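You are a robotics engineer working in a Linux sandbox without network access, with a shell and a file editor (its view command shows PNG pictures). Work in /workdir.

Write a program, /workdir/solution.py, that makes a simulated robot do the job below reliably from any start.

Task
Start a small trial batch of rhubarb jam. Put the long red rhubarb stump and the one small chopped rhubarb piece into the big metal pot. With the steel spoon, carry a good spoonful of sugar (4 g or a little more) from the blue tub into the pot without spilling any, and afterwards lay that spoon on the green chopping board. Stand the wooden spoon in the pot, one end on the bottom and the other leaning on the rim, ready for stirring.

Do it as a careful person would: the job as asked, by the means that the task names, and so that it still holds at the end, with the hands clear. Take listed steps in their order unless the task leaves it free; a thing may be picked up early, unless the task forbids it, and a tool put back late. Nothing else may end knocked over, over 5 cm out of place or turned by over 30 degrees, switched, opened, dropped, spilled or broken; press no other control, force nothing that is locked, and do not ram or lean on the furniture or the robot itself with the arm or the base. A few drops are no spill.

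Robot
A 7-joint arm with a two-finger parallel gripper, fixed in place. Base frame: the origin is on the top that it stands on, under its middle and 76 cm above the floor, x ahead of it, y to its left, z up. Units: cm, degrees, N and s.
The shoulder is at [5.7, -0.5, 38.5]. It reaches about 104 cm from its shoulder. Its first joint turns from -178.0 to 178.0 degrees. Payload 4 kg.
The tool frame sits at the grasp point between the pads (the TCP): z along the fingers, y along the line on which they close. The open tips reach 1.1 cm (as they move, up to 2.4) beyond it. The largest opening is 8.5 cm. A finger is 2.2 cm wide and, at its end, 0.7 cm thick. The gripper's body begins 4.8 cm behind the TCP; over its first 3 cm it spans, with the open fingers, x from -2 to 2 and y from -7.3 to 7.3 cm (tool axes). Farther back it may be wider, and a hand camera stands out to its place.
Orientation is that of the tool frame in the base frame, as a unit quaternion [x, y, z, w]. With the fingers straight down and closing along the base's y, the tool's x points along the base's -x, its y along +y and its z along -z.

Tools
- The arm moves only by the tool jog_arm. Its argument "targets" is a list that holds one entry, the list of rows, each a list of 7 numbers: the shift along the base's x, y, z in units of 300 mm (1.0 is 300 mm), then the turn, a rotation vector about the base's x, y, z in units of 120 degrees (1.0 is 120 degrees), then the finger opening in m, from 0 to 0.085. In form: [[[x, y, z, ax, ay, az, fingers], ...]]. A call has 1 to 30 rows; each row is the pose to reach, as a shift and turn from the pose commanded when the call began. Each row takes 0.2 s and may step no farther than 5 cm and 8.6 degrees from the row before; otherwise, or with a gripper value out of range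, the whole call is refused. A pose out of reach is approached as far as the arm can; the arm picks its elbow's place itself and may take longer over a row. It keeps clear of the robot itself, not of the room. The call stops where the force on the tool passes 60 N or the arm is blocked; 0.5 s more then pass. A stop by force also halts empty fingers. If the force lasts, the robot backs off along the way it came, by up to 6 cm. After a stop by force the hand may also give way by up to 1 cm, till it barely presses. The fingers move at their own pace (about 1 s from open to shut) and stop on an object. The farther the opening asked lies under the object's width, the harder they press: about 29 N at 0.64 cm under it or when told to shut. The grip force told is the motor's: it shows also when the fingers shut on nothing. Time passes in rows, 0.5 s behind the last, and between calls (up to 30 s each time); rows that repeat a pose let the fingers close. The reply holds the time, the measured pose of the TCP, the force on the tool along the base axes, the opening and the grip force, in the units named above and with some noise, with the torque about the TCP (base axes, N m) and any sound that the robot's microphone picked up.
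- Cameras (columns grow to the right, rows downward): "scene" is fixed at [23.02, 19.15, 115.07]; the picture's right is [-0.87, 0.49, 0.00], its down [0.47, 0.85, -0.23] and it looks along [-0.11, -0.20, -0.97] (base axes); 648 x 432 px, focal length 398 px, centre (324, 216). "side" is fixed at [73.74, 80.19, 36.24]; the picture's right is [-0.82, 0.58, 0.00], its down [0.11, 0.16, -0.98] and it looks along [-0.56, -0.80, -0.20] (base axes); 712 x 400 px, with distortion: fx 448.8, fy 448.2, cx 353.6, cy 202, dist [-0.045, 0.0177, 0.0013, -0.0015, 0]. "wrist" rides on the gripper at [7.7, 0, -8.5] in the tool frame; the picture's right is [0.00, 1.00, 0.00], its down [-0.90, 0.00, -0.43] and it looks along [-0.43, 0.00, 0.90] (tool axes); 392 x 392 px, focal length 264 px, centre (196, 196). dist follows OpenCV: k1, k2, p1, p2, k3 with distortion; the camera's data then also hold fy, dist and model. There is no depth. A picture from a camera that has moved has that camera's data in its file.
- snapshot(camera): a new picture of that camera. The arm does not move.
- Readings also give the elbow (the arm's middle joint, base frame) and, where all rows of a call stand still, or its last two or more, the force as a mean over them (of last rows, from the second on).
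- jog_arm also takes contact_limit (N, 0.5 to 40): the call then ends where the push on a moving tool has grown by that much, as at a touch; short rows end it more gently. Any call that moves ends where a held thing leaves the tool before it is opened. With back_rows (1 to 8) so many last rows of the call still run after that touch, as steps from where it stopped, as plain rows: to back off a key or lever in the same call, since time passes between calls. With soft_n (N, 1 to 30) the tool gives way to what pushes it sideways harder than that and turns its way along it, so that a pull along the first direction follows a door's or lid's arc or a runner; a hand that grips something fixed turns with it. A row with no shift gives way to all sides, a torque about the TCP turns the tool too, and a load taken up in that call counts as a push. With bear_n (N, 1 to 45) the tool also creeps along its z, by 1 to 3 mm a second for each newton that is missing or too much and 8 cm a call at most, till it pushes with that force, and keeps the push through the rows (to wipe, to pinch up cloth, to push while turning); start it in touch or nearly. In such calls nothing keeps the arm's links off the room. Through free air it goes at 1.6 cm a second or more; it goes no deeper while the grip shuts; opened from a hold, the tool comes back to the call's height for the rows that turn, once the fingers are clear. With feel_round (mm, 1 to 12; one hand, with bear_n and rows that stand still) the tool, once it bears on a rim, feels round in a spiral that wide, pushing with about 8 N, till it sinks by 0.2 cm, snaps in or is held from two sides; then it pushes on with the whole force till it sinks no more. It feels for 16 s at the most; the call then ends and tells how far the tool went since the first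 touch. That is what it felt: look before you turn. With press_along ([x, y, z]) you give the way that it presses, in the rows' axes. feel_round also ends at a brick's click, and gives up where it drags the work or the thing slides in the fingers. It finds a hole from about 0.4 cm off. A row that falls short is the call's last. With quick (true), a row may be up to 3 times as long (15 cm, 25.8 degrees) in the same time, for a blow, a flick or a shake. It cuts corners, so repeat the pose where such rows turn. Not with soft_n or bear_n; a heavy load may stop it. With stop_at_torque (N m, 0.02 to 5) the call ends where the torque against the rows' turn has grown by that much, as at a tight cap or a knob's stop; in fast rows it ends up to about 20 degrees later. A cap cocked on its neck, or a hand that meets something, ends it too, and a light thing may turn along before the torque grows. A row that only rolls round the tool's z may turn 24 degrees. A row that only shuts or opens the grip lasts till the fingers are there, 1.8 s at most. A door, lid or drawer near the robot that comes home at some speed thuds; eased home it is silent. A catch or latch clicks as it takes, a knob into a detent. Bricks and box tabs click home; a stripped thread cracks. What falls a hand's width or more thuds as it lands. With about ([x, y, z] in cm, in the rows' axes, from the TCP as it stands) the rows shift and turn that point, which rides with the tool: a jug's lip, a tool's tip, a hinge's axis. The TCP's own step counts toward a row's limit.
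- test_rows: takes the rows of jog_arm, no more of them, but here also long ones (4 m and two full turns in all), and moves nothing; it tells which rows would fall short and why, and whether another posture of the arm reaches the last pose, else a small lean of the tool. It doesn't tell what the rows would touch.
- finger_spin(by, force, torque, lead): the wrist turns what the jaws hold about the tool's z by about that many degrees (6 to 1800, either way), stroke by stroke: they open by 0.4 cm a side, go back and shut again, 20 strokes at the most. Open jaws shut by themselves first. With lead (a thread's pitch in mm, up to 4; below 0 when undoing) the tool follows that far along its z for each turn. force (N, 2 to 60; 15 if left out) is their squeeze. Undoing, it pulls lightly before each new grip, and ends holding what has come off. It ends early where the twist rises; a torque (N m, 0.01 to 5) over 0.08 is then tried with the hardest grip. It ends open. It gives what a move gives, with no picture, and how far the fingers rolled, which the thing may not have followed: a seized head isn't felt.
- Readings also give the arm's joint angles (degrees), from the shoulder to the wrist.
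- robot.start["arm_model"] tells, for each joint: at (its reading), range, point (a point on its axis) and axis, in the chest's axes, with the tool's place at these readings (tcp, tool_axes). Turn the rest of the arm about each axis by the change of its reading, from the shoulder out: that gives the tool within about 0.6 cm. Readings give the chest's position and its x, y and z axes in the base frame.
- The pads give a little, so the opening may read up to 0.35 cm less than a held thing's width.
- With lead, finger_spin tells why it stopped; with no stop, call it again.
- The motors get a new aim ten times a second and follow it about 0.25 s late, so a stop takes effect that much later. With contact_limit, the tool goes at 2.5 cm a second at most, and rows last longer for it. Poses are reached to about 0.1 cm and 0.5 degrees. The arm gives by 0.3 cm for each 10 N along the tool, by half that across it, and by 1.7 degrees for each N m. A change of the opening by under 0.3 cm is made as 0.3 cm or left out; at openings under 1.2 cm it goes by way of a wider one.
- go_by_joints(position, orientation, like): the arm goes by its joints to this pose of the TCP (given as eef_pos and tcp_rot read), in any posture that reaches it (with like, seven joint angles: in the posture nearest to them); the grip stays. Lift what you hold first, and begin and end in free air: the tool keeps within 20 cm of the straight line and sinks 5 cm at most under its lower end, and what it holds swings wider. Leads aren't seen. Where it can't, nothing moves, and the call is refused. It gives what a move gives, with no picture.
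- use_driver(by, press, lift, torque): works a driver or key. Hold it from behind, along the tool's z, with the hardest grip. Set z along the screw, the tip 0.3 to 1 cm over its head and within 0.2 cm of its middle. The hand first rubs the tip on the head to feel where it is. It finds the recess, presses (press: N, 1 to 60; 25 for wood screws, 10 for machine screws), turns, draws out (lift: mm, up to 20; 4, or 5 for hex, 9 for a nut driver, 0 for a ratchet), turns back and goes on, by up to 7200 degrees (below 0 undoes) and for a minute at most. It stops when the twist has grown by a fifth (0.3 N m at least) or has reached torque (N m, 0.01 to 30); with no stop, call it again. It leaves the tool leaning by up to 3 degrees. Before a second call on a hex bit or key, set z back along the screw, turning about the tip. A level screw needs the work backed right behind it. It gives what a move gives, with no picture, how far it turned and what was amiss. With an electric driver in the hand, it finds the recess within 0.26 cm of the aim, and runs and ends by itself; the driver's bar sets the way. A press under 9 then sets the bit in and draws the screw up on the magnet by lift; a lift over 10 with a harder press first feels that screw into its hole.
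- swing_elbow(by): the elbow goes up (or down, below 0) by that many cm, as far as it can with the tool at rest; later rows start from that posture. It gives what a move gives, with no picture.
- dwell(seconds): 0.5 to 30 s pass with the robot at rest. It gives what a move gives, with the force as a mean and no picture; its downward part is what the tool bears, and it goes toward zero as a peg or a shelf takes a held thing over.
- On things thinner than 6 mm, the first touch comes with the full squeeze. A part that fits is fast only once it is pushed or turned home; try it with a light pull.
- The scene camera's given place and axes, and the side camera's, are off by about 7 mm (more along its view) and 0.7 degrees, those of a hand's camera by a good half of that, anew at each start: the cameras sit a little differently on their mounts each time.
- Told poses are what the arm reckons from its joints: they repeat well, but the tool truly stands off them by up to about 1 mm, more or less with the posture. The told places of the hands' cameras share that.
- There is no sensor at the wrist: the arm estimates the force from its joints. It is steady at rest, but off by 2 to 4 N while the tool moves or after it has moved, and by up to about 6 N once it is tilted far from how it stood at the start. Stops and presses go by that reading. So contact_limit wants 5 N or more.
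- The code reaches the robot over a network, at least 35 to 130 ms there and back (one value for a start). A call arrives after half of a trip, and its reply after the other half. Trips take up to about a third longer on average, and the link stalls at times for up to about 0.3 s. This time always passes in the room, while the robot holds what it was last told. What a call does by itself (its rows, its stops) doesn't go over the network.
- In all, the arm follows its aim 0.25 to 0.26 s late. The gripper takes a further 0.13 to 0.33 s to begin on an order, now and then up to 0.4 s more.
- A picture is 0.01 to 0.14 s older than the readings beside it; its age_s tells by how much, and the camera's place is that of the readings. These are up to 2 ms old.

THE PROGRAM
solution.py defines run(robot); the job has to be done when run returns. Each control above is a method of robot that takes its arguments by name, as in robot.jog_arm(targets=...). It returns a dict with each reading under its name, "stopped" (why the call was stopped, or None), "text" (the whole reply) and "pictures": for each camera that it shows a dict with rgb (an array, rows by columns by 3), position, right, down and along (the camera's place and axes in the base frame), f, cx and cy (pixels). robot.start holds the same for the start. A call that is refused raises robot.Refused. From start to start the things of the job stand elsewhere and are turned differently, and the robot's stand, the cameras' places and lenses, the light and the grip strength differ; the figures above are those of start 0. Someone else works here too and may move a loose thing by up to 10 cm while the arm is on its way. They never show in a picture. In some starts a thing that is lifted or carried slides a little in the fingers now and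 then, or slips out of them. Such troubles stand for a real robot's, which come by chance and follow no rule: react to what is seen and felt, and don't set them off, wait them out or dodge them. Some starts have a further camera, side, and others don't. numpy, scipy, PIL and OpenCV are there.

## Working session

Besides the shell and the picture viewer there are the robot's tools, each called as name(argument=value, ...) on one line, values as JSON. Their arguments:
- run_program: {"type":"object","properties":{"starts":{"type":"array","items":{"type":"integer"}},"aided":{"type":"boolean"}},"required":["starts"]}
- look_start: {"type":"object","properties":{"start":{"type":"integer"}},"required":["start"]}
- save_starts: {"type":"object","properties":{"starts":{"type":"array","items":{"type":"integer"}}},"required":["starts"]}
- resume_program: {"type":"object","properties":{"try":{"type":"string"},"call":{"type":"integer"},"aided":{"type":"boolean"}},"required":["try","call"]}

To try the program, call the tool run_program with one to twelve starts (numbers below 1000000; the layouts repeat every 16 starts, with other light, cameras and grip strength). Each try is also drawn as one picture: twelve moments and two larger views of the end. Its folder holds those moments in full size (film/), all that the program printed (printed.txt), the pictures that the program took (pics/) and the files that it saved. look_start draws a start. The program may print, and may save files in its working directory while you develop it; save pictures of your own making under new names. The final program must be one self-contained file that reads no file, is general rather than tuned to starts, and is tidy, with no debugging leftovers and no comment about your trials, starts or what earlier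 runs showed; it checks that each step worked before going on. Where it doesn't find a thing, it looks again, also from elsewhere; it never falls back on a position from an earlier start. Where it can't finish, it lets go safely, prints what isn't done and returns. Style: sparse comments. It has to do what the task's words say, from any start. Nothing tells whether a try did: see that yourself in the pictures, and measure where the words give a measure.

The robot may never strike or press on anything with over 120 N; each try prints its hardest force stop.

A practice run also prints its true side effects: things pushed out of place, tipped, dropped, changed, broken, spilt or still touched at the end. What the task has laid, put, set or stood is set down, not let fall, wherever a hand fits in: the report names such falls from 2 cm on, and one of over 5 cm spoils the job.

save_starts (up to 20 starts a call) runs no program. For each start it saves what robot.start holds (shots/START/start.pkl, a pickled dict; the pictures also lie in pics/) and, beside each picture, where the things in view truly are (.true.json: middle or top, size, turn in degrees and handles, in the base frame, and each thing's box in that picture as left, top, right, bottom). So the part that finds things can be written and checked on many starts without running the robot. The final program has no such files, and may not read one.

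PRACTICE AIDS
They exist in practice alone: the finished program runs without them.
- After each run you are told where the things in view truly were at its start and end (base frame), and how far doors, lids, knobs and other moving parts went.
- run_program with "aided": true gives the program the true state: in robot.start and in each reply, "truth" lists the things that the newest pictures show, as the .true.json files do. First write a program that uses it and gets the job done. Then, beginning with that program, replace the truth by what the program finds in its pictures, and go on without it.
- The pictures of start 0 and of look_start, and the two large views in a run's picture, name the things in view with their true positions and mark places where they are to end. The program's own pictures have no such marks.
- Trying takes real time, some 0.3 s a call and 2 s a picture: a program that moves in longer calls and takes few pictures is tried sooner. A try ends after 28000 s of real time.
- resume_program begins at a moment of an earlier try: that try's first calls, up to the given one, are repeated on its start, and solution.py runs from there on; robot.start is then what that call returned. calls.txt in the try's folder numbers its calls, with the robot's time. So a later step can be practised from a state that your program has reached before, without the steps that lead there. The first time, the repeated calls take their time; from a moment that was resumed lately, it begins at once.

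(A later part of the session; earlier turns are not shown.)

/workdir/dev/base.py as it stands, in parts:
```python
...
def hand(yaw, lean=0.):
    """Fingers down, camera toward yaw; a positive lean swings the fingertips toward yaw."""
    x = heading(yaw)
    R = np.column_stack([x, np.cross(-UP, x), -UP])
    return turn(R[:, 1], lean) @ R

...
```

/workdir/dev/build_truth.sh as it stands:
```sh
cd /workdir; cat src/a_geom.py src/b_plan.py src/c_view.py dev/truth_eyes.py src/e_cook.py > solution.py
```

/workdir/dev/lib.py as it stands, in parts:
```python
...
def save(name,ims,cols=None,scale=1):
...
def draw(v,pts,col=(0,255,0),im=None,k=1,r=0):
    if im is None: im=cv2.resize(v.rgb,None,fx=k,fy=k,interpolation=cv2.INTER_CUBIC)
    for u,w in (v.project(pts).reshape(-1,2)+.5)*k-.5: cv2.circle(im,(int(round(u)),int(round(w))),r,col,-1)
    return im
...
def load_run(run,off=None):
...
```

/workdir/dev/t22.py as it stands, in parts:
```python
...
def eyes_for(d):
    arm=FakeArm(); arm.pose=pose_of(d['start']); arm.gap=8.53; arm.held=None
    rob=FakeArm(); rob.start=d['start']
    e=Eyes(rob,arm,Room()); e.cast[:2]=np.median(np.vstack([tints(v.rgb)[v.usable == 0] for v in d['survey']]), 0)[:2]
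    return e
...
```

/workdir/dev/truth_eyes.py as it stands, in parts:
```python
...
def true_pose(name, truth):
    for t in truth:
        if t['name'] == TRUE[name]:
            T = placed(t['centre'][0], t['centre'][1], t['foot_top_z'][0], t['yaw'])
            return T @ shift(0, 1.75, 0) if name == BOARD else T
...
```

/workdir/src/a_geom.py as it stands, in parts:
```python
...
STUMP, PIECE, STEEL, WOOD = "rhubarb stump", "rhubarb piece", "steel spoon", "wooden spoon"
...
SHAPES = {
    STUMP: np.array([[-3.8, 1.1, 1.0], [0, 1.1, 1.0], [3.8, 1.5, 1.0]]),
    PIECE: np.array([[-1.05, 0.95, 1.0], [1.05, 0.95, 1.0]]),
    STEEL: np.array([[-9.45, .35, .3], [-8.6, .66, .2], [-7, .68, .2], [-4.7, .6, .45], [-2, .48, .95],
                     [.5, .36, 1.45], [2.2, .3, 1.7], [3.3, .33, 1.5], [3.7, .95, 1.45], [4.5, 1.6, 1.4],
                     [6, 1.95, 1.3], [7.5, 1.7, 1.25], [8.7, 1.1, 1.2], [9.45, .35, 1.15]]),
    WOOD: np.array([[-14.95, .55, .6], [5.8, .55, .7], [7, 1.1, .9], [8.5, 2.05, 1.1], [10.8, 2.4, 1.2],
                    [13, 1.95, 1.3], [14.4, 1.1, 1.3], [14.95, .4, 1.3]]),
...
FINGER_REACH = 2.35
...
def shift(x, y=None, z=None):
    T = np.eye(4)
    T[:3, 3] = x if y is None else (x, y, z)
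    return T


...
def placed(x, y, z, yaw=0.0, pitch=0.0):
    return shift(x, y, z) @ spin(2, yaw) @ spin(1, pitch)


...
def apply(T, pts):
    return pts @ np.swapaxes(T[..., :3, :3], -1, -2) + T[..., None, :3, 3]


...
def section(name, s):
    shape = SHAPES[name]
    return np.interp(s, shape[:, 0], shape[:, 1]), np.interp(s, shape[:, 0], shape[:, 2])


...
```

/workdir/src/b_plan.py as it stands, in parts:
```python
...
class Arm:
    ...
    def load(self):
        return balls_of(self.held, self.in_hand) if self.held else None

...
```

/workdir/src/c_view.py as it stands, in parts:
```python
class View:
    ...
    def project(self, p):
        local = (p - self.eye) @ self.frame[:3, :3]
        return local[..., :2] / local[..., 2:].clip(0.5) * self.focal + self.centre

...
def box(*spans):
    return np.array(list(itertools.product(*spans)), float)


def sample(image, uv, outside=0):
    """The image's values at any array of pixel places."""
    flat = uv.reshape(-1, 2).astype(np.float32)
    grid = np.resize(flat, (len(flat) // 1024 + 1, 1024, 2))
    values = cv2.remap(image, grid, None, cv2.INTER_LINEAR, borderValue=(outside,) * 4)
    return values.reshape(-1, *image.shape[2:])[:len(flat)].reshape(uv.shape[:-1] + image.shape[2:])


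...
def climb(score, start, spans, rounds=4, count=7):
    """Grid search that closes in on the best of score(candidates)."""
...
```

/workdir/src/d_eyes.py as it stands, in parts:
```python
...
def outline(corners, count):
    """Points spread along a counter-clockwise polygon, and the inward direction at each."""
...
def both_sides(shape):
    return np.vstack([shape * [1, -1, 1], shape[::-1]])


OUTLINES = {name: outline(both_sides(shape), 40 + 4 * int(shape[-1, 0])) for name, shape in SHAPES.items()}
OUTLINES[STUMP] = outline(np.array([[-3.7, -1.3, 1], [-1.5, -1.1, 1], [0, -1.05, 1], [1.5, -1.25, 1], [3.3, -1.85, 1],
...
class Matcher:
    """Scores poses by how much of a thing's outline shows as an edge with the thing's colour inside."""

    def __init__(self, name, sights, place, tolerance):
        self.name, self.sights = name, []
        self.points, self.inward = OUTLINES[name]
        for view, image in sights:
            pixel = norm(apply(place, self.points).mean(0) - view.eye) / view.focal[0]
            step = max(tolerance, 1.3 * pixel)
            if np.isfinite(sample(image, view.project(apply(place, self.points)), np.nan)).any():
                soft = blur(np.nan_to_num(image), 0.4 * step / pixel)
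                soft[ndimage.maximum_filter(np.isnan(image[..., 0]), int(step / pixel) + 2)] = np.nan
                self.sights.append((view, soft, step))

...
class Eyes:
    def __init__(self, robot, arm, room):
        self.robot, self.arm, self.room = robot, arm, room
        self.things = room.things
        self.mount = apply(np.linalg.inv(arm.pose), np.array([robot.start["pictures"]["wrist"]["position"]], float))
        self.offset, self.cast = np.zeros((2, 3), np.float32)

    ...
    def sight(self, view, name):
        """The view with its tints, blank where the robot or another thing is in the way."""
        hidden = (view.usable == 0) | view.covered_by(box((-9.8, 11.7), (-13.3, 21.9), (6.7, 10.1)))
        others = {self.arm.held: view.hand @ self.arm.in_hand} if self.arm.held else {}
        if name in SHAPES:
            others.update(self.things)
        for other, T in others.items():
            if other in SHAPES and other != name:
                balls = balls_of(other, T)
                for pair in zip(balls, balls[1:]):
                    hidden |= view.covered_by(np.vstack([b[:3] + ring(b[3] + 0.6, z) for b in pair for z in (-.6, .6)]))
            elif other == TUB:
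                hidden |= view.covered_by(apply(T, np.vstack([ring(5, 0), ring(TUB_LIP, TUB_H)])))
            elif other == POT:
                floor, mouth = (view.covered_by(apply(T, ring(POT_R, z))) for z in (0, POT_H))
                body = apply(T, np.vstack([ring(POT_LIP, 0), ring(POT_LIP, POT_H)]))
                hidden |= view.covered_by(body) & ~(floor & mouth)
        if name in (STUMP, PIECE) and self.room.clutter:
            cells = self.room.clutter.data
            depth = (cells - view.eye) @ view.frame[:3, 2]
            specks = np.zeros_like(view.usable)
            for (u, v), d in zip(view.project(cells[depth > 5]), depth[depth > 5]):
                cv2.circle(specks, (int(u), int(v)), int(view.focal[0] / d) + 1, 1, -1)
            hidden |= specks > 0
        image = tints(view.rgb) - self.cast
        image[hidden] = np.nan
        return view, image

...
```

View /workdir/pics/a.png

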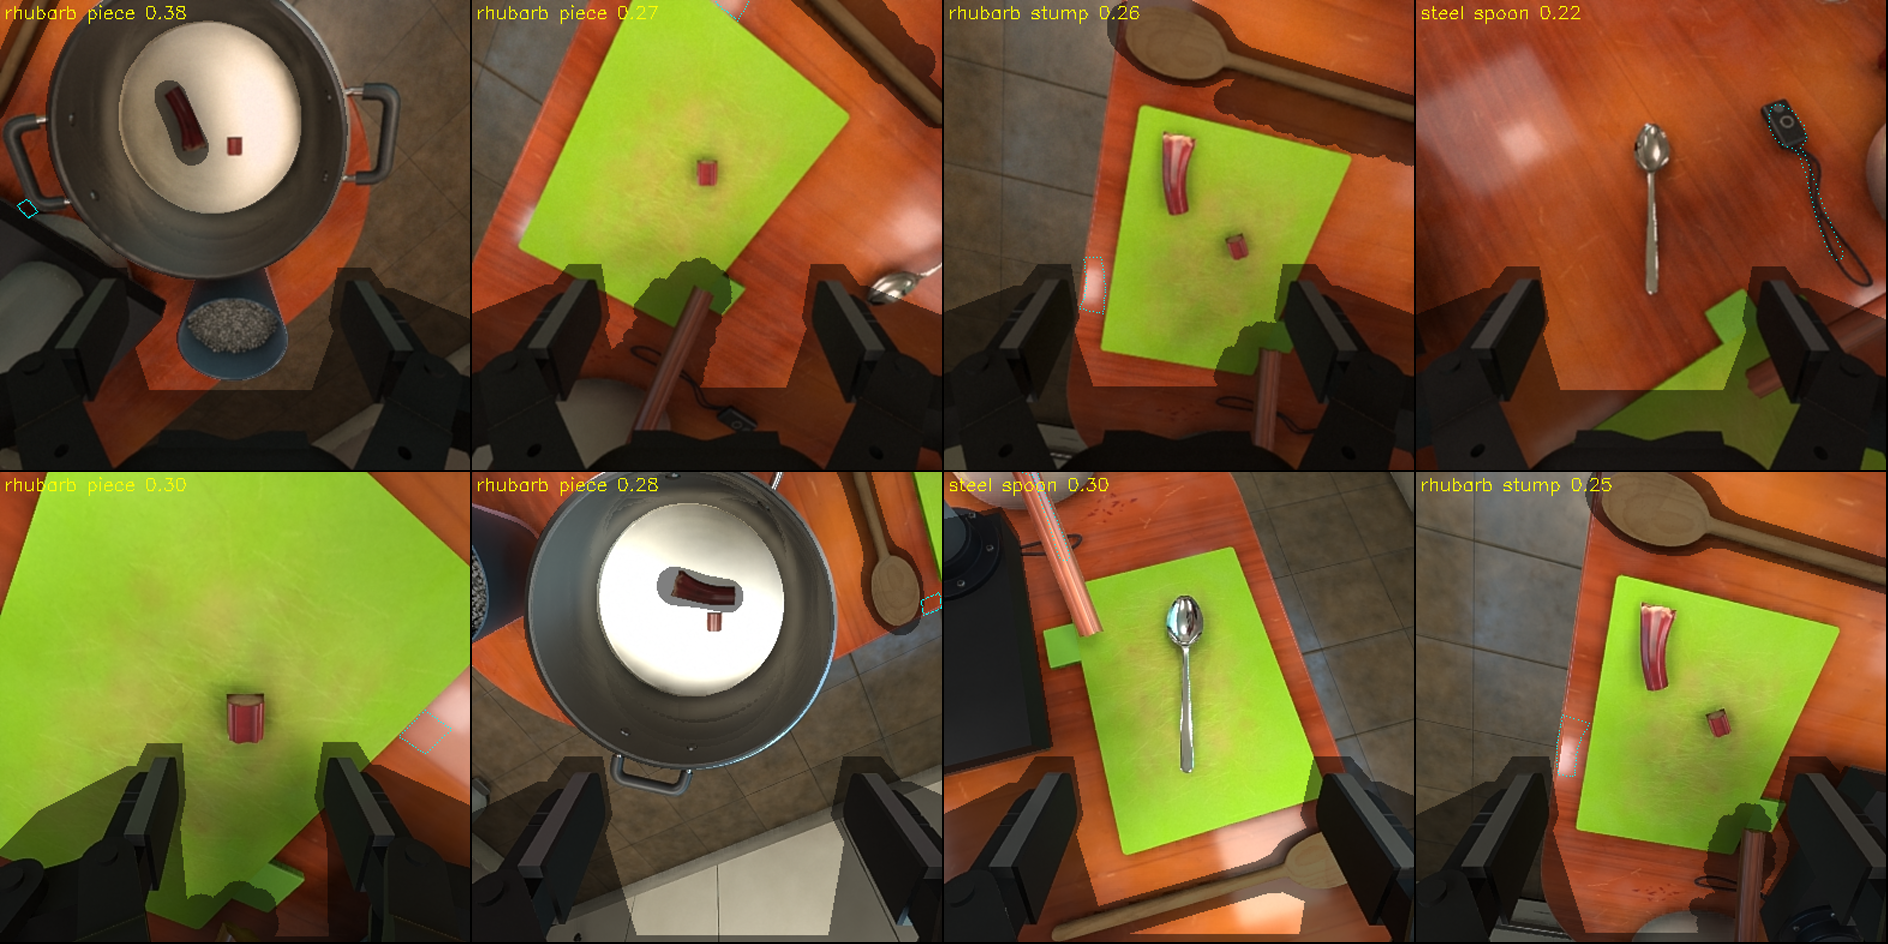

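```bash
cd /workdir && python - <<'E'
s=open('src/d_eyes.py').read()
s=s.replace("if name in (STUMP, PIECE) and self.room.clutter:","if name in SHAPES and self.room.clutter:")
s=s.replace('''    def __init__(self, name, sights, place, tolerance):
        self.name, self.sights = name, []
''','''    def __init__(self, name, sights, place, tolerance):
        self.name, self.sights = name, []
''')
s+='''
    def hold_fit(self, view):
        """The steel spoon's pose in the hand, which may have slid and pivoted, and how well it shows."""
        in_hand = self.arm.in_hand
        pinch = shift(apply(np.linalg.inv(in_hand), np.array([[0, 0, FINGER_REACH - 0.9]]))[0])
        sights = [self.sight(view, STEEL)]

        def moved(c):
            return np.array([in_hand @ pinch @ placed(0, side, 0, 0, pitch) @ np.linalg.inv(pinch) @ shift(slide, 0, 0)
                             for slide, side, pitch in c])

        best = np.zeros(3)
        for tolerance, spans, count in ((0.25, (3, 0, 25), 25), (0.1, (0.3, 0.3, 2.5), 7)):
            matcher = Matcher(STEEL, sights, view.hand @ in_hand, tolerance)
            best, value = climb(lambda c: matcher(view.hand @ moved(c)), best, spans, 3, (count, 5, 5))
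        return moved([best * [1, 0, 1]])[0], value, best
'''
open('src/d_eyes.py','w').write(s)
E
cat > dev/t25.py <<'E'
__name__='x'
exec(open('dev/t22.py').read())
ims=[]
for run in sys.argv[1:]:
    d=load_run(run); e=eyes_for(d)
    for k,v in enumerate(d['views']):
        if v.e['held']!=STEEL: continue
        e.arm.held,e.arm.in_hand=STEEL,v.e['in_hand']
        H,val,b=e.hold_fit(v)
        t=[t for t in v.e['truth'] if t['name']=='spoon']
        N=v.hand@v.e['in_hand']; F=v.hand@H
        if t:
            t=t[0]; c=np.array(t['centre']); loc=lambda T:(np.linalg.inv(T)@[*c,1])[:3]
            print(run,k,v.e['use'][-1][:2] if v.e['use'] else '',f'{val:.2f}',b,'gap',v.e['gap'],'true centre in nominal',loc(N),'in fit',loc(F),'tilt',t['tilt'],t['foot_top_z'])
        im=draw(v,apply(N,OUTLINES[STEEL][0]),(255,0,255),k=2,r=1); draw(v,apply(F@shift(0,b[1],0),OUTLINES[STEEL][0]),(0,255,255),im,k=2,r=1)
        ims.append(im[:520,260:560])
save('a',ims,7,.9)
E
python dev/t25.py 015_start1 015_start4 015_start12
```

```text
015_start1 36 ('hold',) 0.39 [ 0.14 -0.14 -2.18] gap 0.68 true centre in nominal [-0.03 -0.    0.9 ] in fit [-0.18 -0.    0.94] tilt 1 [19.5, 21.4]
015_start1 39 ('hold',) 0.26 [ 0.8  -0.2   9.78] gap 0.92 true centre in nominal [ 0.01 -0.06  0.83] in fit [-0.71 -0.06  1.16] tilt 0 [19.5, 21.3]
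015_start1 40 ('find', 'sugar tub') 0.28 [ 0.06 -0.18 -2.42] gap 0.92 true centre in nominal [ 0.04 -0.02  0.9 ] in fit [-0.04 -0.02  0.82] tilt 1 [23.7, 25.6]
015_start1 41 ('hold',) 0.29 [ 0.07 -0.18 -2.33] gap 0.92 true centre in nominal [ 0.04 -0.02  0.9 ] in fit [-0.05 -0.02  0.82] tilt 1 [23.7, 25.6]
015_start1 42 ('load',) 0.25 [ 0.13 -0.14 -1.33] gap 0.92 true centre in nominal [0.03 0.03 0.84] in fit [-0.11  0.03  0.8 ] tilt 1 [18.3, 20.2]
015_start1 43 ('find', 'pot') 0.22 [ 0.01 -0.16 -1.  ] gap 0.92 true centre in nominal [-0.    0.01  0.86] in fit [-0.03  0.01  0.82] tilt 1 [19.7, 21.7]
015_start1 44 ('hold',) 0.22 [-0.09 -0.18 -2.5 ] gap 0.92 true centre in nominal [0.   0.03 0.81] in fit [0.06 0.03 0.73] tilt 2 [19.6, 21.7]
015_start1 45 ('find', 'chopping board') 0.45 [ 0.2  -0.2  -0.87] gap 0.92 true centre in nominal [0.06 0.02 0.87] in fit [-0.15  0.02  0.84] tilt 2 [19.1, 21.2]
015_start4 36 ('hold',) 0.38 [ -0.3   -0.1  -14.17] gap 0.93 true centre in nominal [-0.05 -0.    0.88] in fit [ 0.03 -0.    0.44] tilt 0 [19.6, 21.4]
015_start4 37 ('find', 'sugar tub') 0.34 [-0.2  -0.02 -3.  ] gap 0.93 true centre in nominal [ 0.01 -0.01  0.86] in fit [ 0.17 -0.01  0.76] tilt 0 [23.8, 25.6]
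015_start4 38 ('hold',) 0.35 [-0.12 -0.06 -2.62] gap 0.93 true centre in nominal [ 0.01 -0.01  0.86] in fit [ 0.1  -0.01  0.77] tilt 0 [23.8, 25.7]
015_start4 39 ('load',) 0.31 [-0.14 -0.06 -3.75] gap 0.93 true centre in nominal [ 0.07 -0.03  0.89] in fit [ 0.16 -0.03  0.76] tilt 1 [18.3, 20.1]
015_start4 40 ('find', 'pot') 0.23 [ 1.2  -0.06 17.  ] gap 0.93 true centre in nominal [0.   0.03 0.84] in fit [-1.08  0.03  1.43] tilt 0 [19.8, 21.7]
015_start4 41 ('hold',) 0.29 [-0.06 -0.1  -2.58] gap 0.93 true centre in nominal [ 0.12 -0.02  0.86] in fit [ 0.14 -0.02  0.77] tilt 1 [19.7, 21.7]
015_start4 42 ('find', 'chopping board') 0.45 [ 0.05 -0.12 -2.22] gap 0.93 true centre in nominal [-0.    0.02  0.85] in fit [-0.08  0.02  0.78] tilt 1 [19.2, 21.1]
015_start12 31 ('hold',) 0.43 [ 0.17  0.06 -1.77] gap 0.92 true centre in nominal [-0.01  0.03  0.92] in fit [-0.2   0.03  0.86] tilt 1 [19.5, 21.3]
015_start12 32 ('find', 'sugar tub') 0.26 [-0.45  0.04  0.63] gap 0.88 true centre in nominal [-0.46  0.09  0.64] in fit [-0.    0.09  0.65] tilt 4 [23.1, 25.9]
015_start12 33 ('hold',) 0.27 [-0.45  0.04  0.75] gap 0.88 true centre in nominal [-0.46  0.09  0.64] in fit [-0.01  0.09  0.66] tilt 4 [23.1, 25.9]
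015_start12 34 ('load',) 0.21 [-0.7   0.    6.87] gap 0.8 true centre in nominal [-1.25  0.04  0.31] in fit [-0.41  0.04  0.38] tilt 5 [17.1, 20.4]
015_start12 35 ('find', 'pot') 0.26 [-1.25  0.    5.25] gap 0.8 true centre in nominal [-1.35 -0.02  0.32] in fit [ 0.01 -0.02  0.37] tilt 5 [18.5, 22.0]
015_start12 36 ('hold',) 0.31 [-1.64  0.02  4.03] gap 0.76 true centre in nominal [-1.65  0.05  0.3 ] in fit [0.08 0.05 0.31] tilt 4 [18.7, 21.6]
015_start12 37 ('find', 'chopping board') 0.38 [-1.44  0.1   6.  ] gap 0.76 true centre in nominal [-1.71 -0.03  0.27] in fit [-0.14 -0.03  0.29] tilt 4 [18.1, 21.1]
```

View /workdir/pics/a.png

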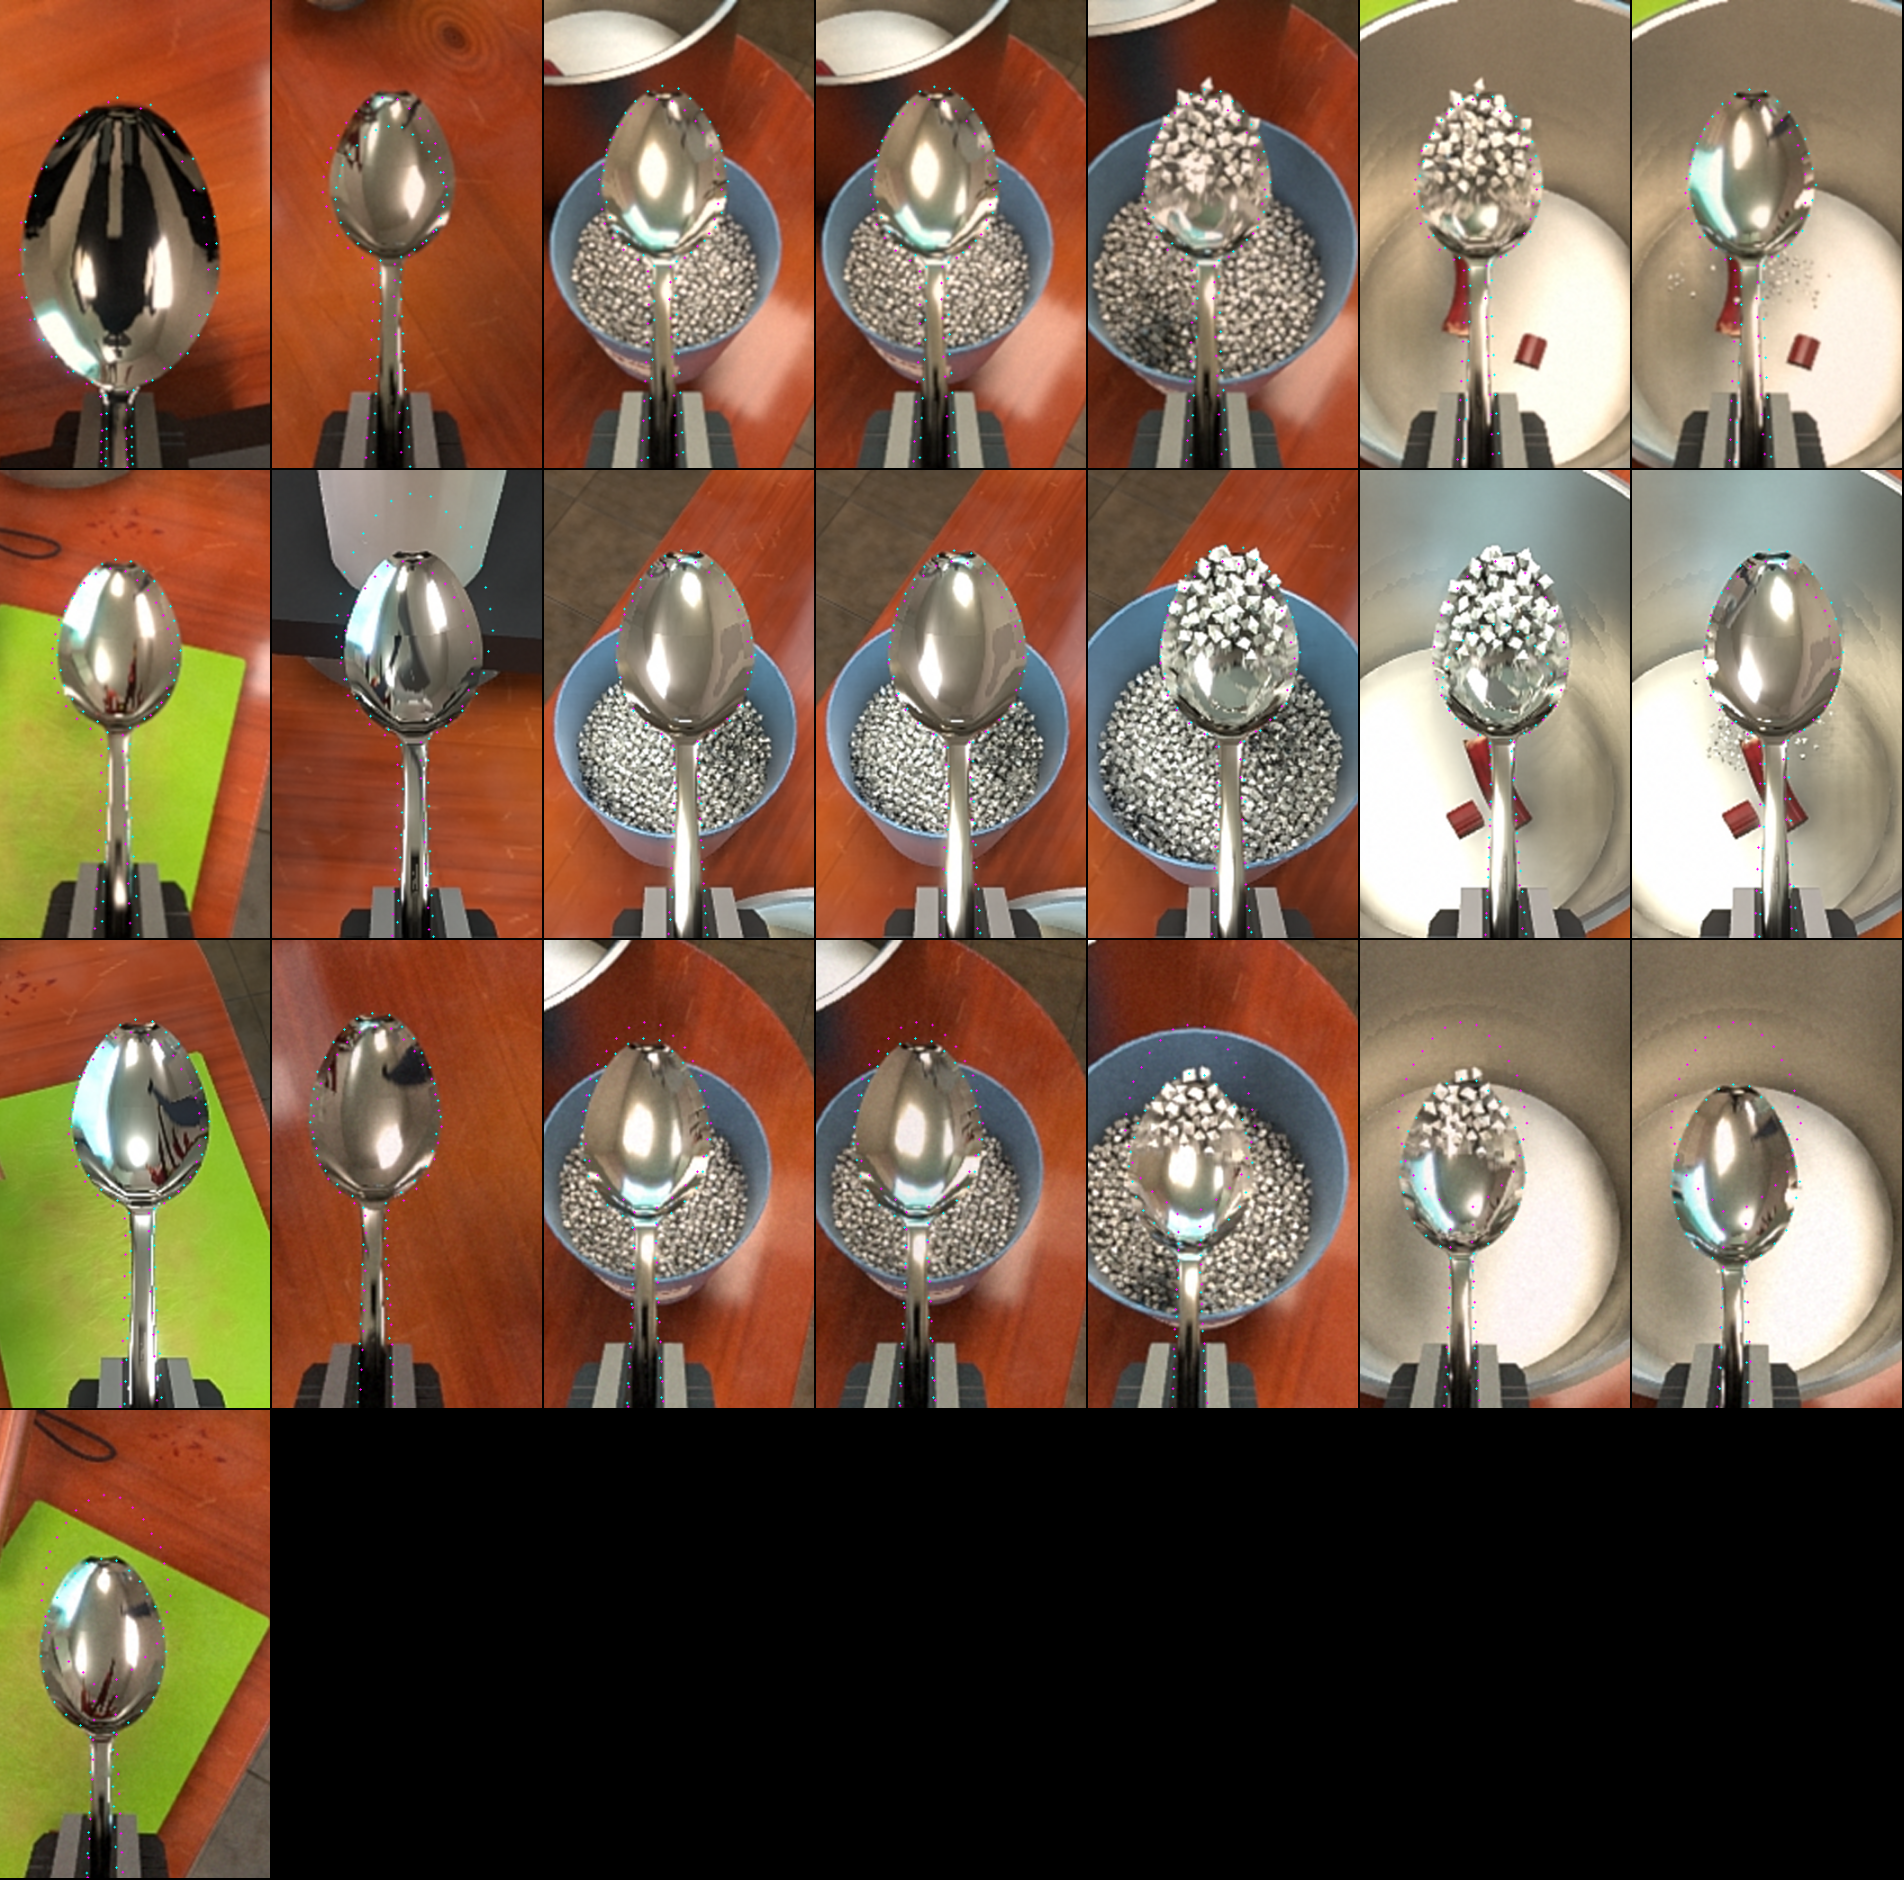

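```bash
cd /workdir && cat > dev/t26.py <<'E'
__name__='x'
exec(open('dev/t22.py').read())
ims=[]
for run,ks in (('015_start1',(36,39,45,38)),('015_start4',(35,42,38)),('015_start12',(30,31))):
    d=load_run(run); res=.015
    for k in ks:
        v=d['views'][k]; T=v.hand@v.e['in_hand'] if v.e['held'] else true_pose(STEEL,v.e['truth'])
        x,y=np.meshgrid(np.arange(1,10.5,res),np.arange(2.6,-2.6,-res)); z=section(STEEL,x)[1]
        im=sample(v.rgb,v.project(apply(T,np.dstack([x,y,z]).reshape(-1,3)).reshape(*x.shape,3)))
        for gx in range(2,11): im[::5,int((gx-1)/res)]=255
        for gy in range(-2,3): im[int((2.6-gy)/res),::5]=255
        for s in np.linspace(1,9.45,90):
            for kk in (-1,1): cv2.circle(im,(int((s-1)/res),int((2.6-kk*section(STEEL,s)[0])/res)),1,(0,255,255),-1)
        ims.append(im)
save('a',ims,3)
E
python dev/t26.py
```

```text
(no output)
```

View /workdir/pics/a.png

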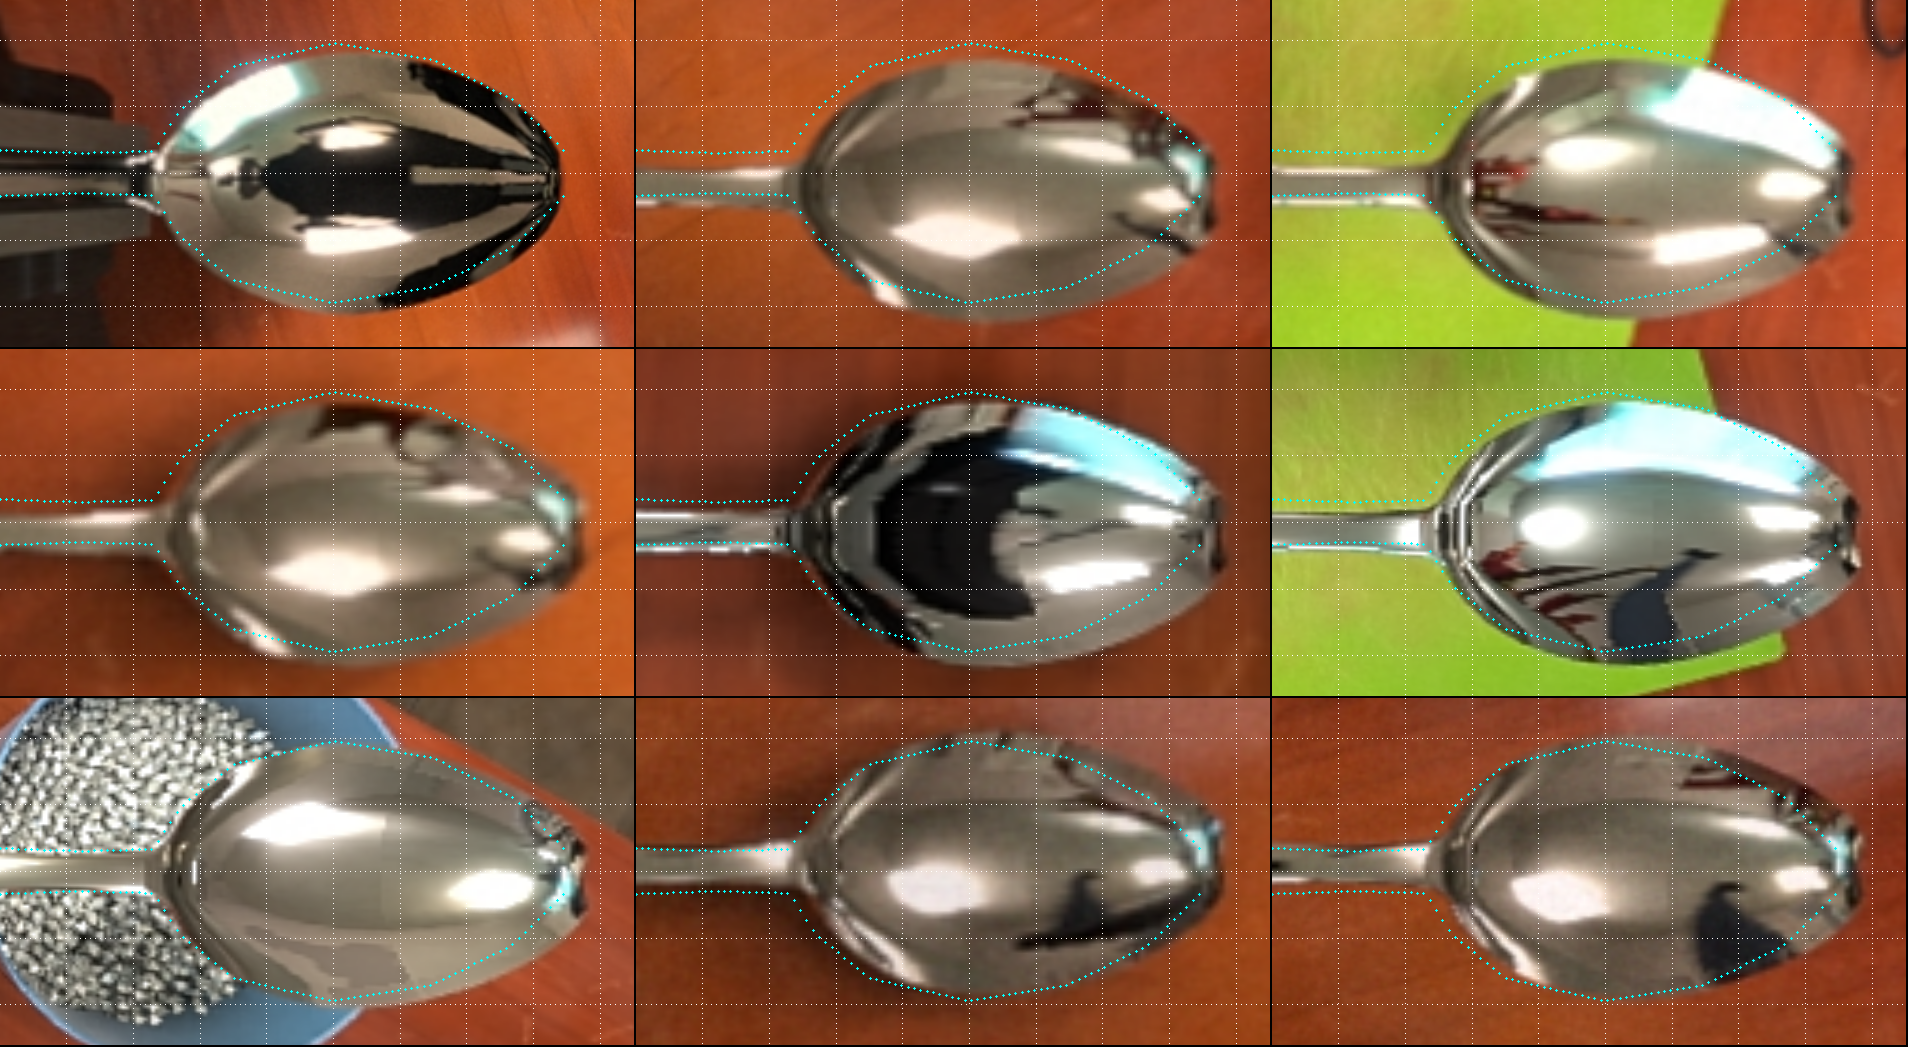

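```bash
cd /workdir && cat > dev/t27.py <<'E'
__name__='x'
exec(open('dev/t22.py').read())
from scipy.optimize import minimize
data=[]
for run,ks in (('015_start1',(35,36,39,45,38,40)),('015_start4',(34,35,42,38,43)),('015_start12',(29,30,31))):
    d=load_run(run); e=eyes_for(d)
    for k in ks:
        v=d['views'][k]; T=v.hand@v.e['in_hand'] if v.e['held'] else true_pose(STEEL,v.e['truth'])
        data.append((Matcher(STEEL,[e.sight(v,STEEL)],T,.07),T,run))
X=np.array([3.3,3.7,4.5,5.4,6.3,7.5,8.5,9.1,9.4])
def shape(p):
    x=X.copy(); x[0]=p[11]; x[-1]=p[12]
    return np.vstack([[[.5,.36,1.45],[2.2,.3,1.75]],np.column_stack([x,p[:9],np.interp(x,[3.3,9.4],p[9:11])])])
def f(p):
    o=outline(both_sides(shape(p)),120); tot=0
    for m,T,run in data:
        m.points,m.inward=o
        tot+=m(np.array([T@shift(0,dy,0) for dy in np.arange(-.3,.2,.025)])).max()
    return -tot/len(data)
p=np.array([.33,.9,1.55,1.85,1.93,1.75,1.3,.8,.4,1.7,1.55,3.3,9.4]); best=f(p)
for step in (.1,.05,.05,.025,.025):
    for i in range(len(p)):
        for sgn in (1,-1):
            while True:
                q=p.copy(); q[i]+=sgn*step; v=f(q)
                if v<best-1e-4: p,best=q,v
                else: break
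    print(best,p)
print(shape(p))
E
python dev/t27.py
```

```text
-0.5207357459100267 [0.33 0.8  1.55 1.85 1.93 1.65 1.3  0.9  0.4  1.6  1.55 3.4  9.4 ]
-0.5353841020644142 [0.33 0.75 1.55 1.85 1.93 1.7  1.3  0.9  0.4  1.55 1.5  3.45 9.4 ]
-0.5382891978782618 [0.33 0.75 1.55 1.85 1.93 1.7  1.3  0.9  0.5  1.55 1.5  3.35 9.4 ]
-0.5413766686316673 [0.33 0.72 1.53 1.85 1.93 1.72 1.32 0.88 0.5  1.55 1.5  3.35 9.4 ]
-0.5413766686316673 [0.33 0.72 1.53 1.85 1.93 1.72 1.32 0.88 0.5  1.55 1.5  3.35 9.4 ]
[[0.5  0.36 1.45]
 [2.2  0.3  1.75]
 [3.35 0.33 1.55]
 [3.7  0.72 1.55]
 [4.5  1.53 1.54]
 [5.4  1.85 1.53]
 [6.3  1.93 1.53]
 [7.5  1.72 1.52]
 [8.5  1.32 1.51]
 [9.1  0.88 1.5 ]
 [9.4  0.5  1.5 ]]
```

```bash
cd /workdir && python - <<'E'
s=open('src/a_geom.py').read()
a=s.index("    STEEL: np.array([[-9.45"); b=s.index("    WOOD: np.array(")
s=s[:a]+'''    STEEL: np.array([[-9.4, .35, .3], [-8.6, .66, .2], [-7, .68, .2], [-4.7, .6, .45], [-2, .48, .95],
                     [.5, .36, 1.45], [2.2, .3, 1.75], [3.35, .33, 1.55], [3.7, .75, 1.55], [4.5, 1.53, 1.55],
                     [5.4, 1.85, 1.55], [6.3, 1.93, 1.5], [7.5, 1.72, 1.5], [8.5, 1.32, 1.5], [9.4, .55, 1.5]]),
'''+s[b:]
open('src/a_geom.py','w').write(s)
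s=open('src/d_eyes.py').read()
s=s.replace("40 + 4 * int(shape[-1, 0])","40 + 6 * int(shape[-1, 0])")
a=s.index("    def hold_fit")
s=s[:a]+'''    def hold_fit(self, view):
        """The steel spoon's pose in the hand, which may have slid and pivoted, and how well it shows."""
        in_hand = self.arm.in_hand
        pinch = shift(apply(np.linalg.inv(in_hand), np.array([[0, 0, FINGER_REACH - 0.9]]))[0])
        matcher = Matcher(STEEL, [self.sight(view, STEEL)], view.hand @ in_hand, 0.1)

        def moved(c):
            return np.array([in_hand @ pinch @ placed(0, side, 0, 0, pitch) @ np.linalg.inv(pinch) @ shift(slide, 0, 0)
                             for slide, side, pitch in c])

        def score(c):
            return matcher(view.hand @ moved(c)) - abs(c) @ [0.01, 0, 0.002]

        grid = box(np.arange(-3, 3.1, 0.15), (-0.2, 0, 0.2), np.arange(-16, 25, 1.5))
        best, value = climb(score, grid[score(grid).argmax()], (0.25, 0.15, 2), 2)
        return moved([best * [1, 0, 1]])[0], value, best
'''
open('src/d_eyes.py','w').write(s)
E
time python dev/t25.py 015_start1 015_start4 015_start12
```

```text
015_start1 36 ('hold',) 0.41 [ 0.02 -0.13  0.7 ] gap 0.68 true centre in nominal [-0.03 -0.    0.9 ] in fit [-0.04 -0.    0.88] tilt 1 [19.5, 21.4]
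015_start1 39 ('hold',) 0.43 [-0.08 -0.23  0.1 ] gap 0.92 true centre in nominal [ 0.01 -0.06  0.83] in fit [ 0.09 -0.06  0.83] tilt 0 [19.5, 21.3]
015_start1 40 ('find', 'sugar tub') 0.31 [-0.18 -0.15 -1.27] gap 0.92 true centre in nominal [ 0.04 -0.02  0.9 ] in fit [ 0.21 -0.02  0.86] tilt 1 [23.7, 25.6]
015_start1 41 ('hold',) 0.31 [-0.15 -0.15 -1.  ] gap 0.92 true centre in nominal [ 0.04 -0.02  0.9 ] in fit [ 0.18 -0.02  0.86] tilt 1 [23.7, 25.6]
015_start1 42 ('load',) 0.25 [-0.12 -0.13 -1.  ] gap 0.92 true centre in nominal [0.03 0.03 0.84] in fit [0.13 0.03 0.81] tilt 1 [18.3, 20.2]
015_start1 43 ('find', 'pot') 0.24 [-0.07 -0.13 -0.33] gap 0.92 true centre in nominal [-0.    0.01  0.86] in fit [0.06 0.01 0.85] tilt 1 [19.7, 21.7]
015_start1 44 ('hold',) 0.25 [-0.08 -0.15 -0.17] gap 0.92 true centre in nominal [0.   0.03 0.81] in fit [0.08 0.03 0.81] tilt 2 [19.6, 21.7]
015_start1 45 ('find', 'chopping board') 0.48 [ 0.08 -0.2   0.5 ] gap 0.92 true centre in nominal [0.06 0.02 0.87] in fit [-0.01  0.02  0.89] tilt 2 [19.1, 21.2]
015_start4 36 ('hold',) 0.41 [ 0.12 -0.15  3.7 ] gap 0.93 true centre in nominal [-0.05 -0.    0.88] in fit [-0.12 -0.    1.  ] tilt 0 [19.6, 21.4]
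015_start4 37 ('find', 'sugar tub') 0.37 [-0.18 -0.05 -0.87] gap 0.93 true centre in nominal [ 0.01 -0.01  0.86] in fit [ 0.19 -0.01  0.83] tilt 0 [23.8, 25.6]
015_start4 38 ('hold',) 0.36 [-0.13 -0.05 -0.6 ] gap 0.93 true centre in nominal [ 0.01 -0.01  0.86] in fit [ 0.14 -0.01  0.84] tilt 0 [23.8, 25.7]
015_start4 39 ('load',) 0.26 [ 0.3  -0.15  0.23] gap 0.93 true centre in nominal [ 0.07 -0.03  0.89] in fit [-0.23 -0.03  0.89] tilt 1 [18.3, 20.1]
015_start4 40 ('find', 'pot') 0.22 [-0.15  0.   -1.  ] gap 0.93 true centre in nominal [0.   0.03 0.84] in fit [0.14 0.03 0.81] tilt 0 [19.8, 21.7]
015_start4 41 ('hold',) 0.29 [-0.2  -0.08 -1.23] gap 0.93 true centre in nominal [ 0.12 -0.02  0.86] in fit [ 0.3  -0.02  0.82] tilt 1 [19.7, 21.7]
015_start4 42 ('find', 'chopping board') 0.48 [-0.05 -0.13 -0.7 ] gap 0.93 true centre in nominal [-0.    0.02  0.85] in fit [0.04 0.02 0.83] tilt 1 [19.2, 21.1]
015_start12 31 ('hold',) 0.45 [-0.    0.08 -0.73] gap 0.92 true centre in nominal [-0.01  0.03  0.92] in fit [-0.01  0.03  0.89] tilt 1 [19.5, 21.3]
015_start12 32 ('find', 'sugar tub') 0.27 [-0.53  0.02  3.2 ] gap 0.88 true centre in nominal [-0.46  0.09  0.64] in fit [0.12 0.09 0.72] tilt 4 [23.1, 25.9]
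015_start12 33 ('hold',) 0.27 [-0.57  0.02  2.93] gap 0.88 true centre in nominal [-0.46  0.09  0.64] in fit [0.15 0.09 0.71] tilt 4 [23.1, 25.9]
015_start12 34 ('load',) 0.21 [-1.45  0.02  5.27] gap 0.8 true centre in nominal [-1.25  0.04  0.31] in fit [0.31 0.04 0.36] tilt 5 [17.1, 20.4]
015_start12 35 ('find', 'pot') 0.24 [-1.4  0.   6.1] gap 0.8 true centre in nominal [-1.35 -0.02  0.32] in fit [ 0.17 -0.02  0.38] tilt 5 [18.5, 22.0]
015_start12 36 ('hold',) 0.31 [-1.8   0.03  5.27] gap 0.76 true centre in nominal [-1.65  0.05  0.3 ] in fit [0.27 0.05 0.32] tilt 4 [18.7, 21.6]
015_start12 37 ('find', 'chopping board') 0.39 [-1.63  0.12  6.63] gap 0.76 true centre in nominal [-1.71 -0.03  0.27] in fit [ 0.07 -0.03  0.29] tilt 4 [18.1, 21.1]
real	0m6.442s
user	0m6.200s
sys	0m0.542s
```

```bash
cd /workdir && python - <<'E'
import pickle
d=pickle.load(open('runs/015_start4/log.pkl','rb'))
for k in (39,41):
    for t in d['log'][k]['truth']: print(k,t)
E
tail -30 runs/015_start4/calls.txt | cut -c1-150; cat runs/012_start12/printed.txt | tail; cat dev/sc.py | head -60
```

```text
39 {'name': 'rhubarb stump', 'centre': [46.4, 31.5, 1.4], 'size': [7.8, 3.2, 1.7], 'yaw': -40.0, 'tilt': 0, 'foot_top_z': [0.5, 2.2]}
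39 {'name': 'stock pot', 'centre': [49.0, 33.0, 8.0], 'size': [33.9, 23.3, 16.0], 'yaw': 45.0, 'tilt': 0, 'foot_top_z': [0.0, 16.0], 'handles': [[60.1, 44.1, 14.6], [37.9, 21.9, 14.6]]}
39 {'name': 'rhubarb piece', 'centre': [47.1, 35.3, 1.3], 'size': [2.1, 2.0, 1.6], 'yaw': -120.0, 'tilt': 0, 'foot_top_z': [0.5, 2.1]}
39 {'name': 'spoon', 'centre': [61.5, 24.0, 19.2], 'size': [18.9, 3.9, 1.8], 'yaw': -61.0, 'tilt': 1, 'foot_top_z': [18.3, 20.1], 'handles': [[60.2, 26.3, 19.2]]}
39 {'name': 'sugar tub', 'centre': [65.0, 18.0, 7.3], 'size': [12.6, 12.3, 14.5], 'yaw': 0.0, 'tilt': 0, 'foot_top_z': [0.0, 14.5]}
39 {'name': 'chopping board', 'centre': [7.1, 32.6, 0.4], 'size': [29.8, 23.8, 0.8], 'yaw': 1.0, 'tilt': 0, 'foot_top_z': [0.0, 0.8]}
39 {'name': 'wooden spoon', 'centre': [27.0, 32.0, 0.8], 'size': [29.9, 4.8, 1.6], 'yaw': 90.0, 'tilt': 0, 'foot_top_z': [0.0, 1.6], 'handles': [[27.0, 26.1, 0.6]]}
39 {'name': 'pot', 'top': [49.0, 33.0, 0.5], 'size': [16.8, 16.8], 'yaw': 45.0}
41 {'name': 'rhubarb stump', 'centre': [46.4, 31.5, 1.4], 'size': [7.8, 3.2, 1.7], 'yaw': -40.0, 'tilt': 0, 'foot_top_z': [0.5, 2.2]}
41 {'name': 'stock pot', 'centre': [49.0, 33.0, 8.0], 'size': [33.9, 23.3, 16.0], 'yaw': 45.0, 'tilt': 0, 'foot_top_z': [0.0, 16.0], 'handles': [[60.1, 44.1, 14.6], [37.9, 21.9, 14.6]]}
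41 {'name': 'rhubarb piece', 'centre': [47.1, 35.3, 1.3], 'size': [2.1, 2.0, 1.6], 'yaw': -120.0, 'tilt': 0, 'foot_top_z': [0.5, 2.1]}
41 {'name': 'spoon', 'centre': [42.7, 40.1, 20.7], 'size': [18.9, 3.9, 1.8], 'yaw': -61.0, 'tilt': 1, 'foot_top_z': [19.7, 21.7], 'handles': [[41.4, 42.4, 20.7]]}
41 {'name': 'sugar tub', 'centre': [65.0, 18.0, 7.3], 'size': [12.6, 12.3, 14.5], 'yaw': 0.0, 'tilt': 0, 'foot_top_z': [0.0, 14.5]}
41 {'name': 'chopping board', 'centre': [7.1, 32.6, 0.4], 'size': [29.8, 23.8, 0.8], 'yaw': 1.0, 'tilt': 0, 'foot_top_z': [0.0, 0.8]}
41 {'name': 'wooden spoon', 'centre': [27.0, 32.0, 0.8], 'size': [29.9, 4.8, 1.6], 'yaw': 90.0, 'tilt': 0, 'foot_top_z': [0.0, 1.6], 'handles': [[27.0, 26.1, 0.6]]}
41 {'name': 'pot', 'top': [49.0, 33.0, 0.5], 'size': [16.8, 16.8], 'yaw': 45.0}
117 198.5 s go_by_joints
118 205.2 s go_by_joints
119 205.3 s snapshot
120 207.5 s jog_arm
121 210.1 s jog_arm
122 211.8 s jog_arm
123 214.2 s jog_arm
124 216.4 s jog_arm
125 216.5 s snapshot
126 219.2 s go_by_joints
127 224.1 s go_by_joints
128 229.0 s go_by_joints
129 233.9 s go_by_joints
130 234.0 s snapshot
131 235.8 s jog_arm
132 236.0 s snapshot
133 237.3 s jog_arm
134 240.1 s jog_arm
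135 242.1 s jog_arm
136 245.6 s jog_arm
137 245.7 s snapshot
138 252.3 s go_by_joints
139 256.6 s go_by_joints
140 260.8 s go_by_joints
141 260.9 s snapshot
142 263.8 s jog_arm
143 265.4 s jog_arm
144 267.2 s jog_arm
145 269.7 s jog_arm
146 269.8 s snapshot
now [-0.05 20.05 60.19  0.  ]
[ 2.5 17.5  0.   0. ] [ 0.03  0.05 -0.03] [-129.6   52.9  -47.4  108.    10.4   63.4  128.4] None 0.92 6
[ 3.3 12.5 44.   0. ] [ 0.05  0.04 -0.  ] [-111.3   20.3  -57.9  136.3   36.3   37.5   75.4] None 0.92 111
[ 2.5 17.5  0.   0. ] [-0.05  0.02 -0.01] [-135.8   60.7  -60.6  107.6   21.4   66.8  115.4] None 0.92 17
def path(a, poses, **kw):
    for i in range(0,len(poses),30):
        rows=[[*((p-a.p)/30),*(Rot.from_matrix(R@a.R.T).as_rotvec(degrees=True)/120),a.gap] for p,R in poses[i:i+30]]
        a.take(a.robot.jog_arm(targets=[[[float(v) for v in r] for r in rows]],**kw))
        if a.r['stopped']: break
    return a.r
class Sc:
    def __init__(s,robot):
        np.set_printoptions(precision=2,suppress=True,linewidth=200)
        s.robot=robot; s.a=Arm(robot); s.a.gap=0
        s.tip=TIP; s.H=50; s.T=np.array([18,-20,0.]); s.U=heading(50)
        t=s.a.p+s.a.R@s.tip
        s.k=np.array([(t-s.T)@s.U,t[2],40-np.degrees(np.arcsin(s.a.R[:,2]@s.U)),0])
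        print('now',s.k)
    def pose(s,x,z,phi,roll=0):
        R=hand(s.H,40-phi)
        ax=s.U*np.cos(np.radians(phi))-UP*np.sin(np.radians(phi))
        R=turn(ax,roll)@R
        return s.T+s.U*x+[0,0,z]-R@s.tip,R
    def go(s,*keys,snap=True):
        ps=[]
        for *k,n in keys:
            k=np.array(list(k)+[0]*(4-len(k)),float)
            ps+=[s.pose(*(s.k+(k-s.k)*t)) for t in np.linspace(0,1,n+1)[1:]]
            s.k=k
        t0=time.time(); r=path(s.a,ps); print(s.k,s.a.p-ps[-1][0],s.a.q,r['stopped'],r['finger_gap'],round(time.time()-t0))
        if snap: s.robot.snapshot(camera='wrist')
```

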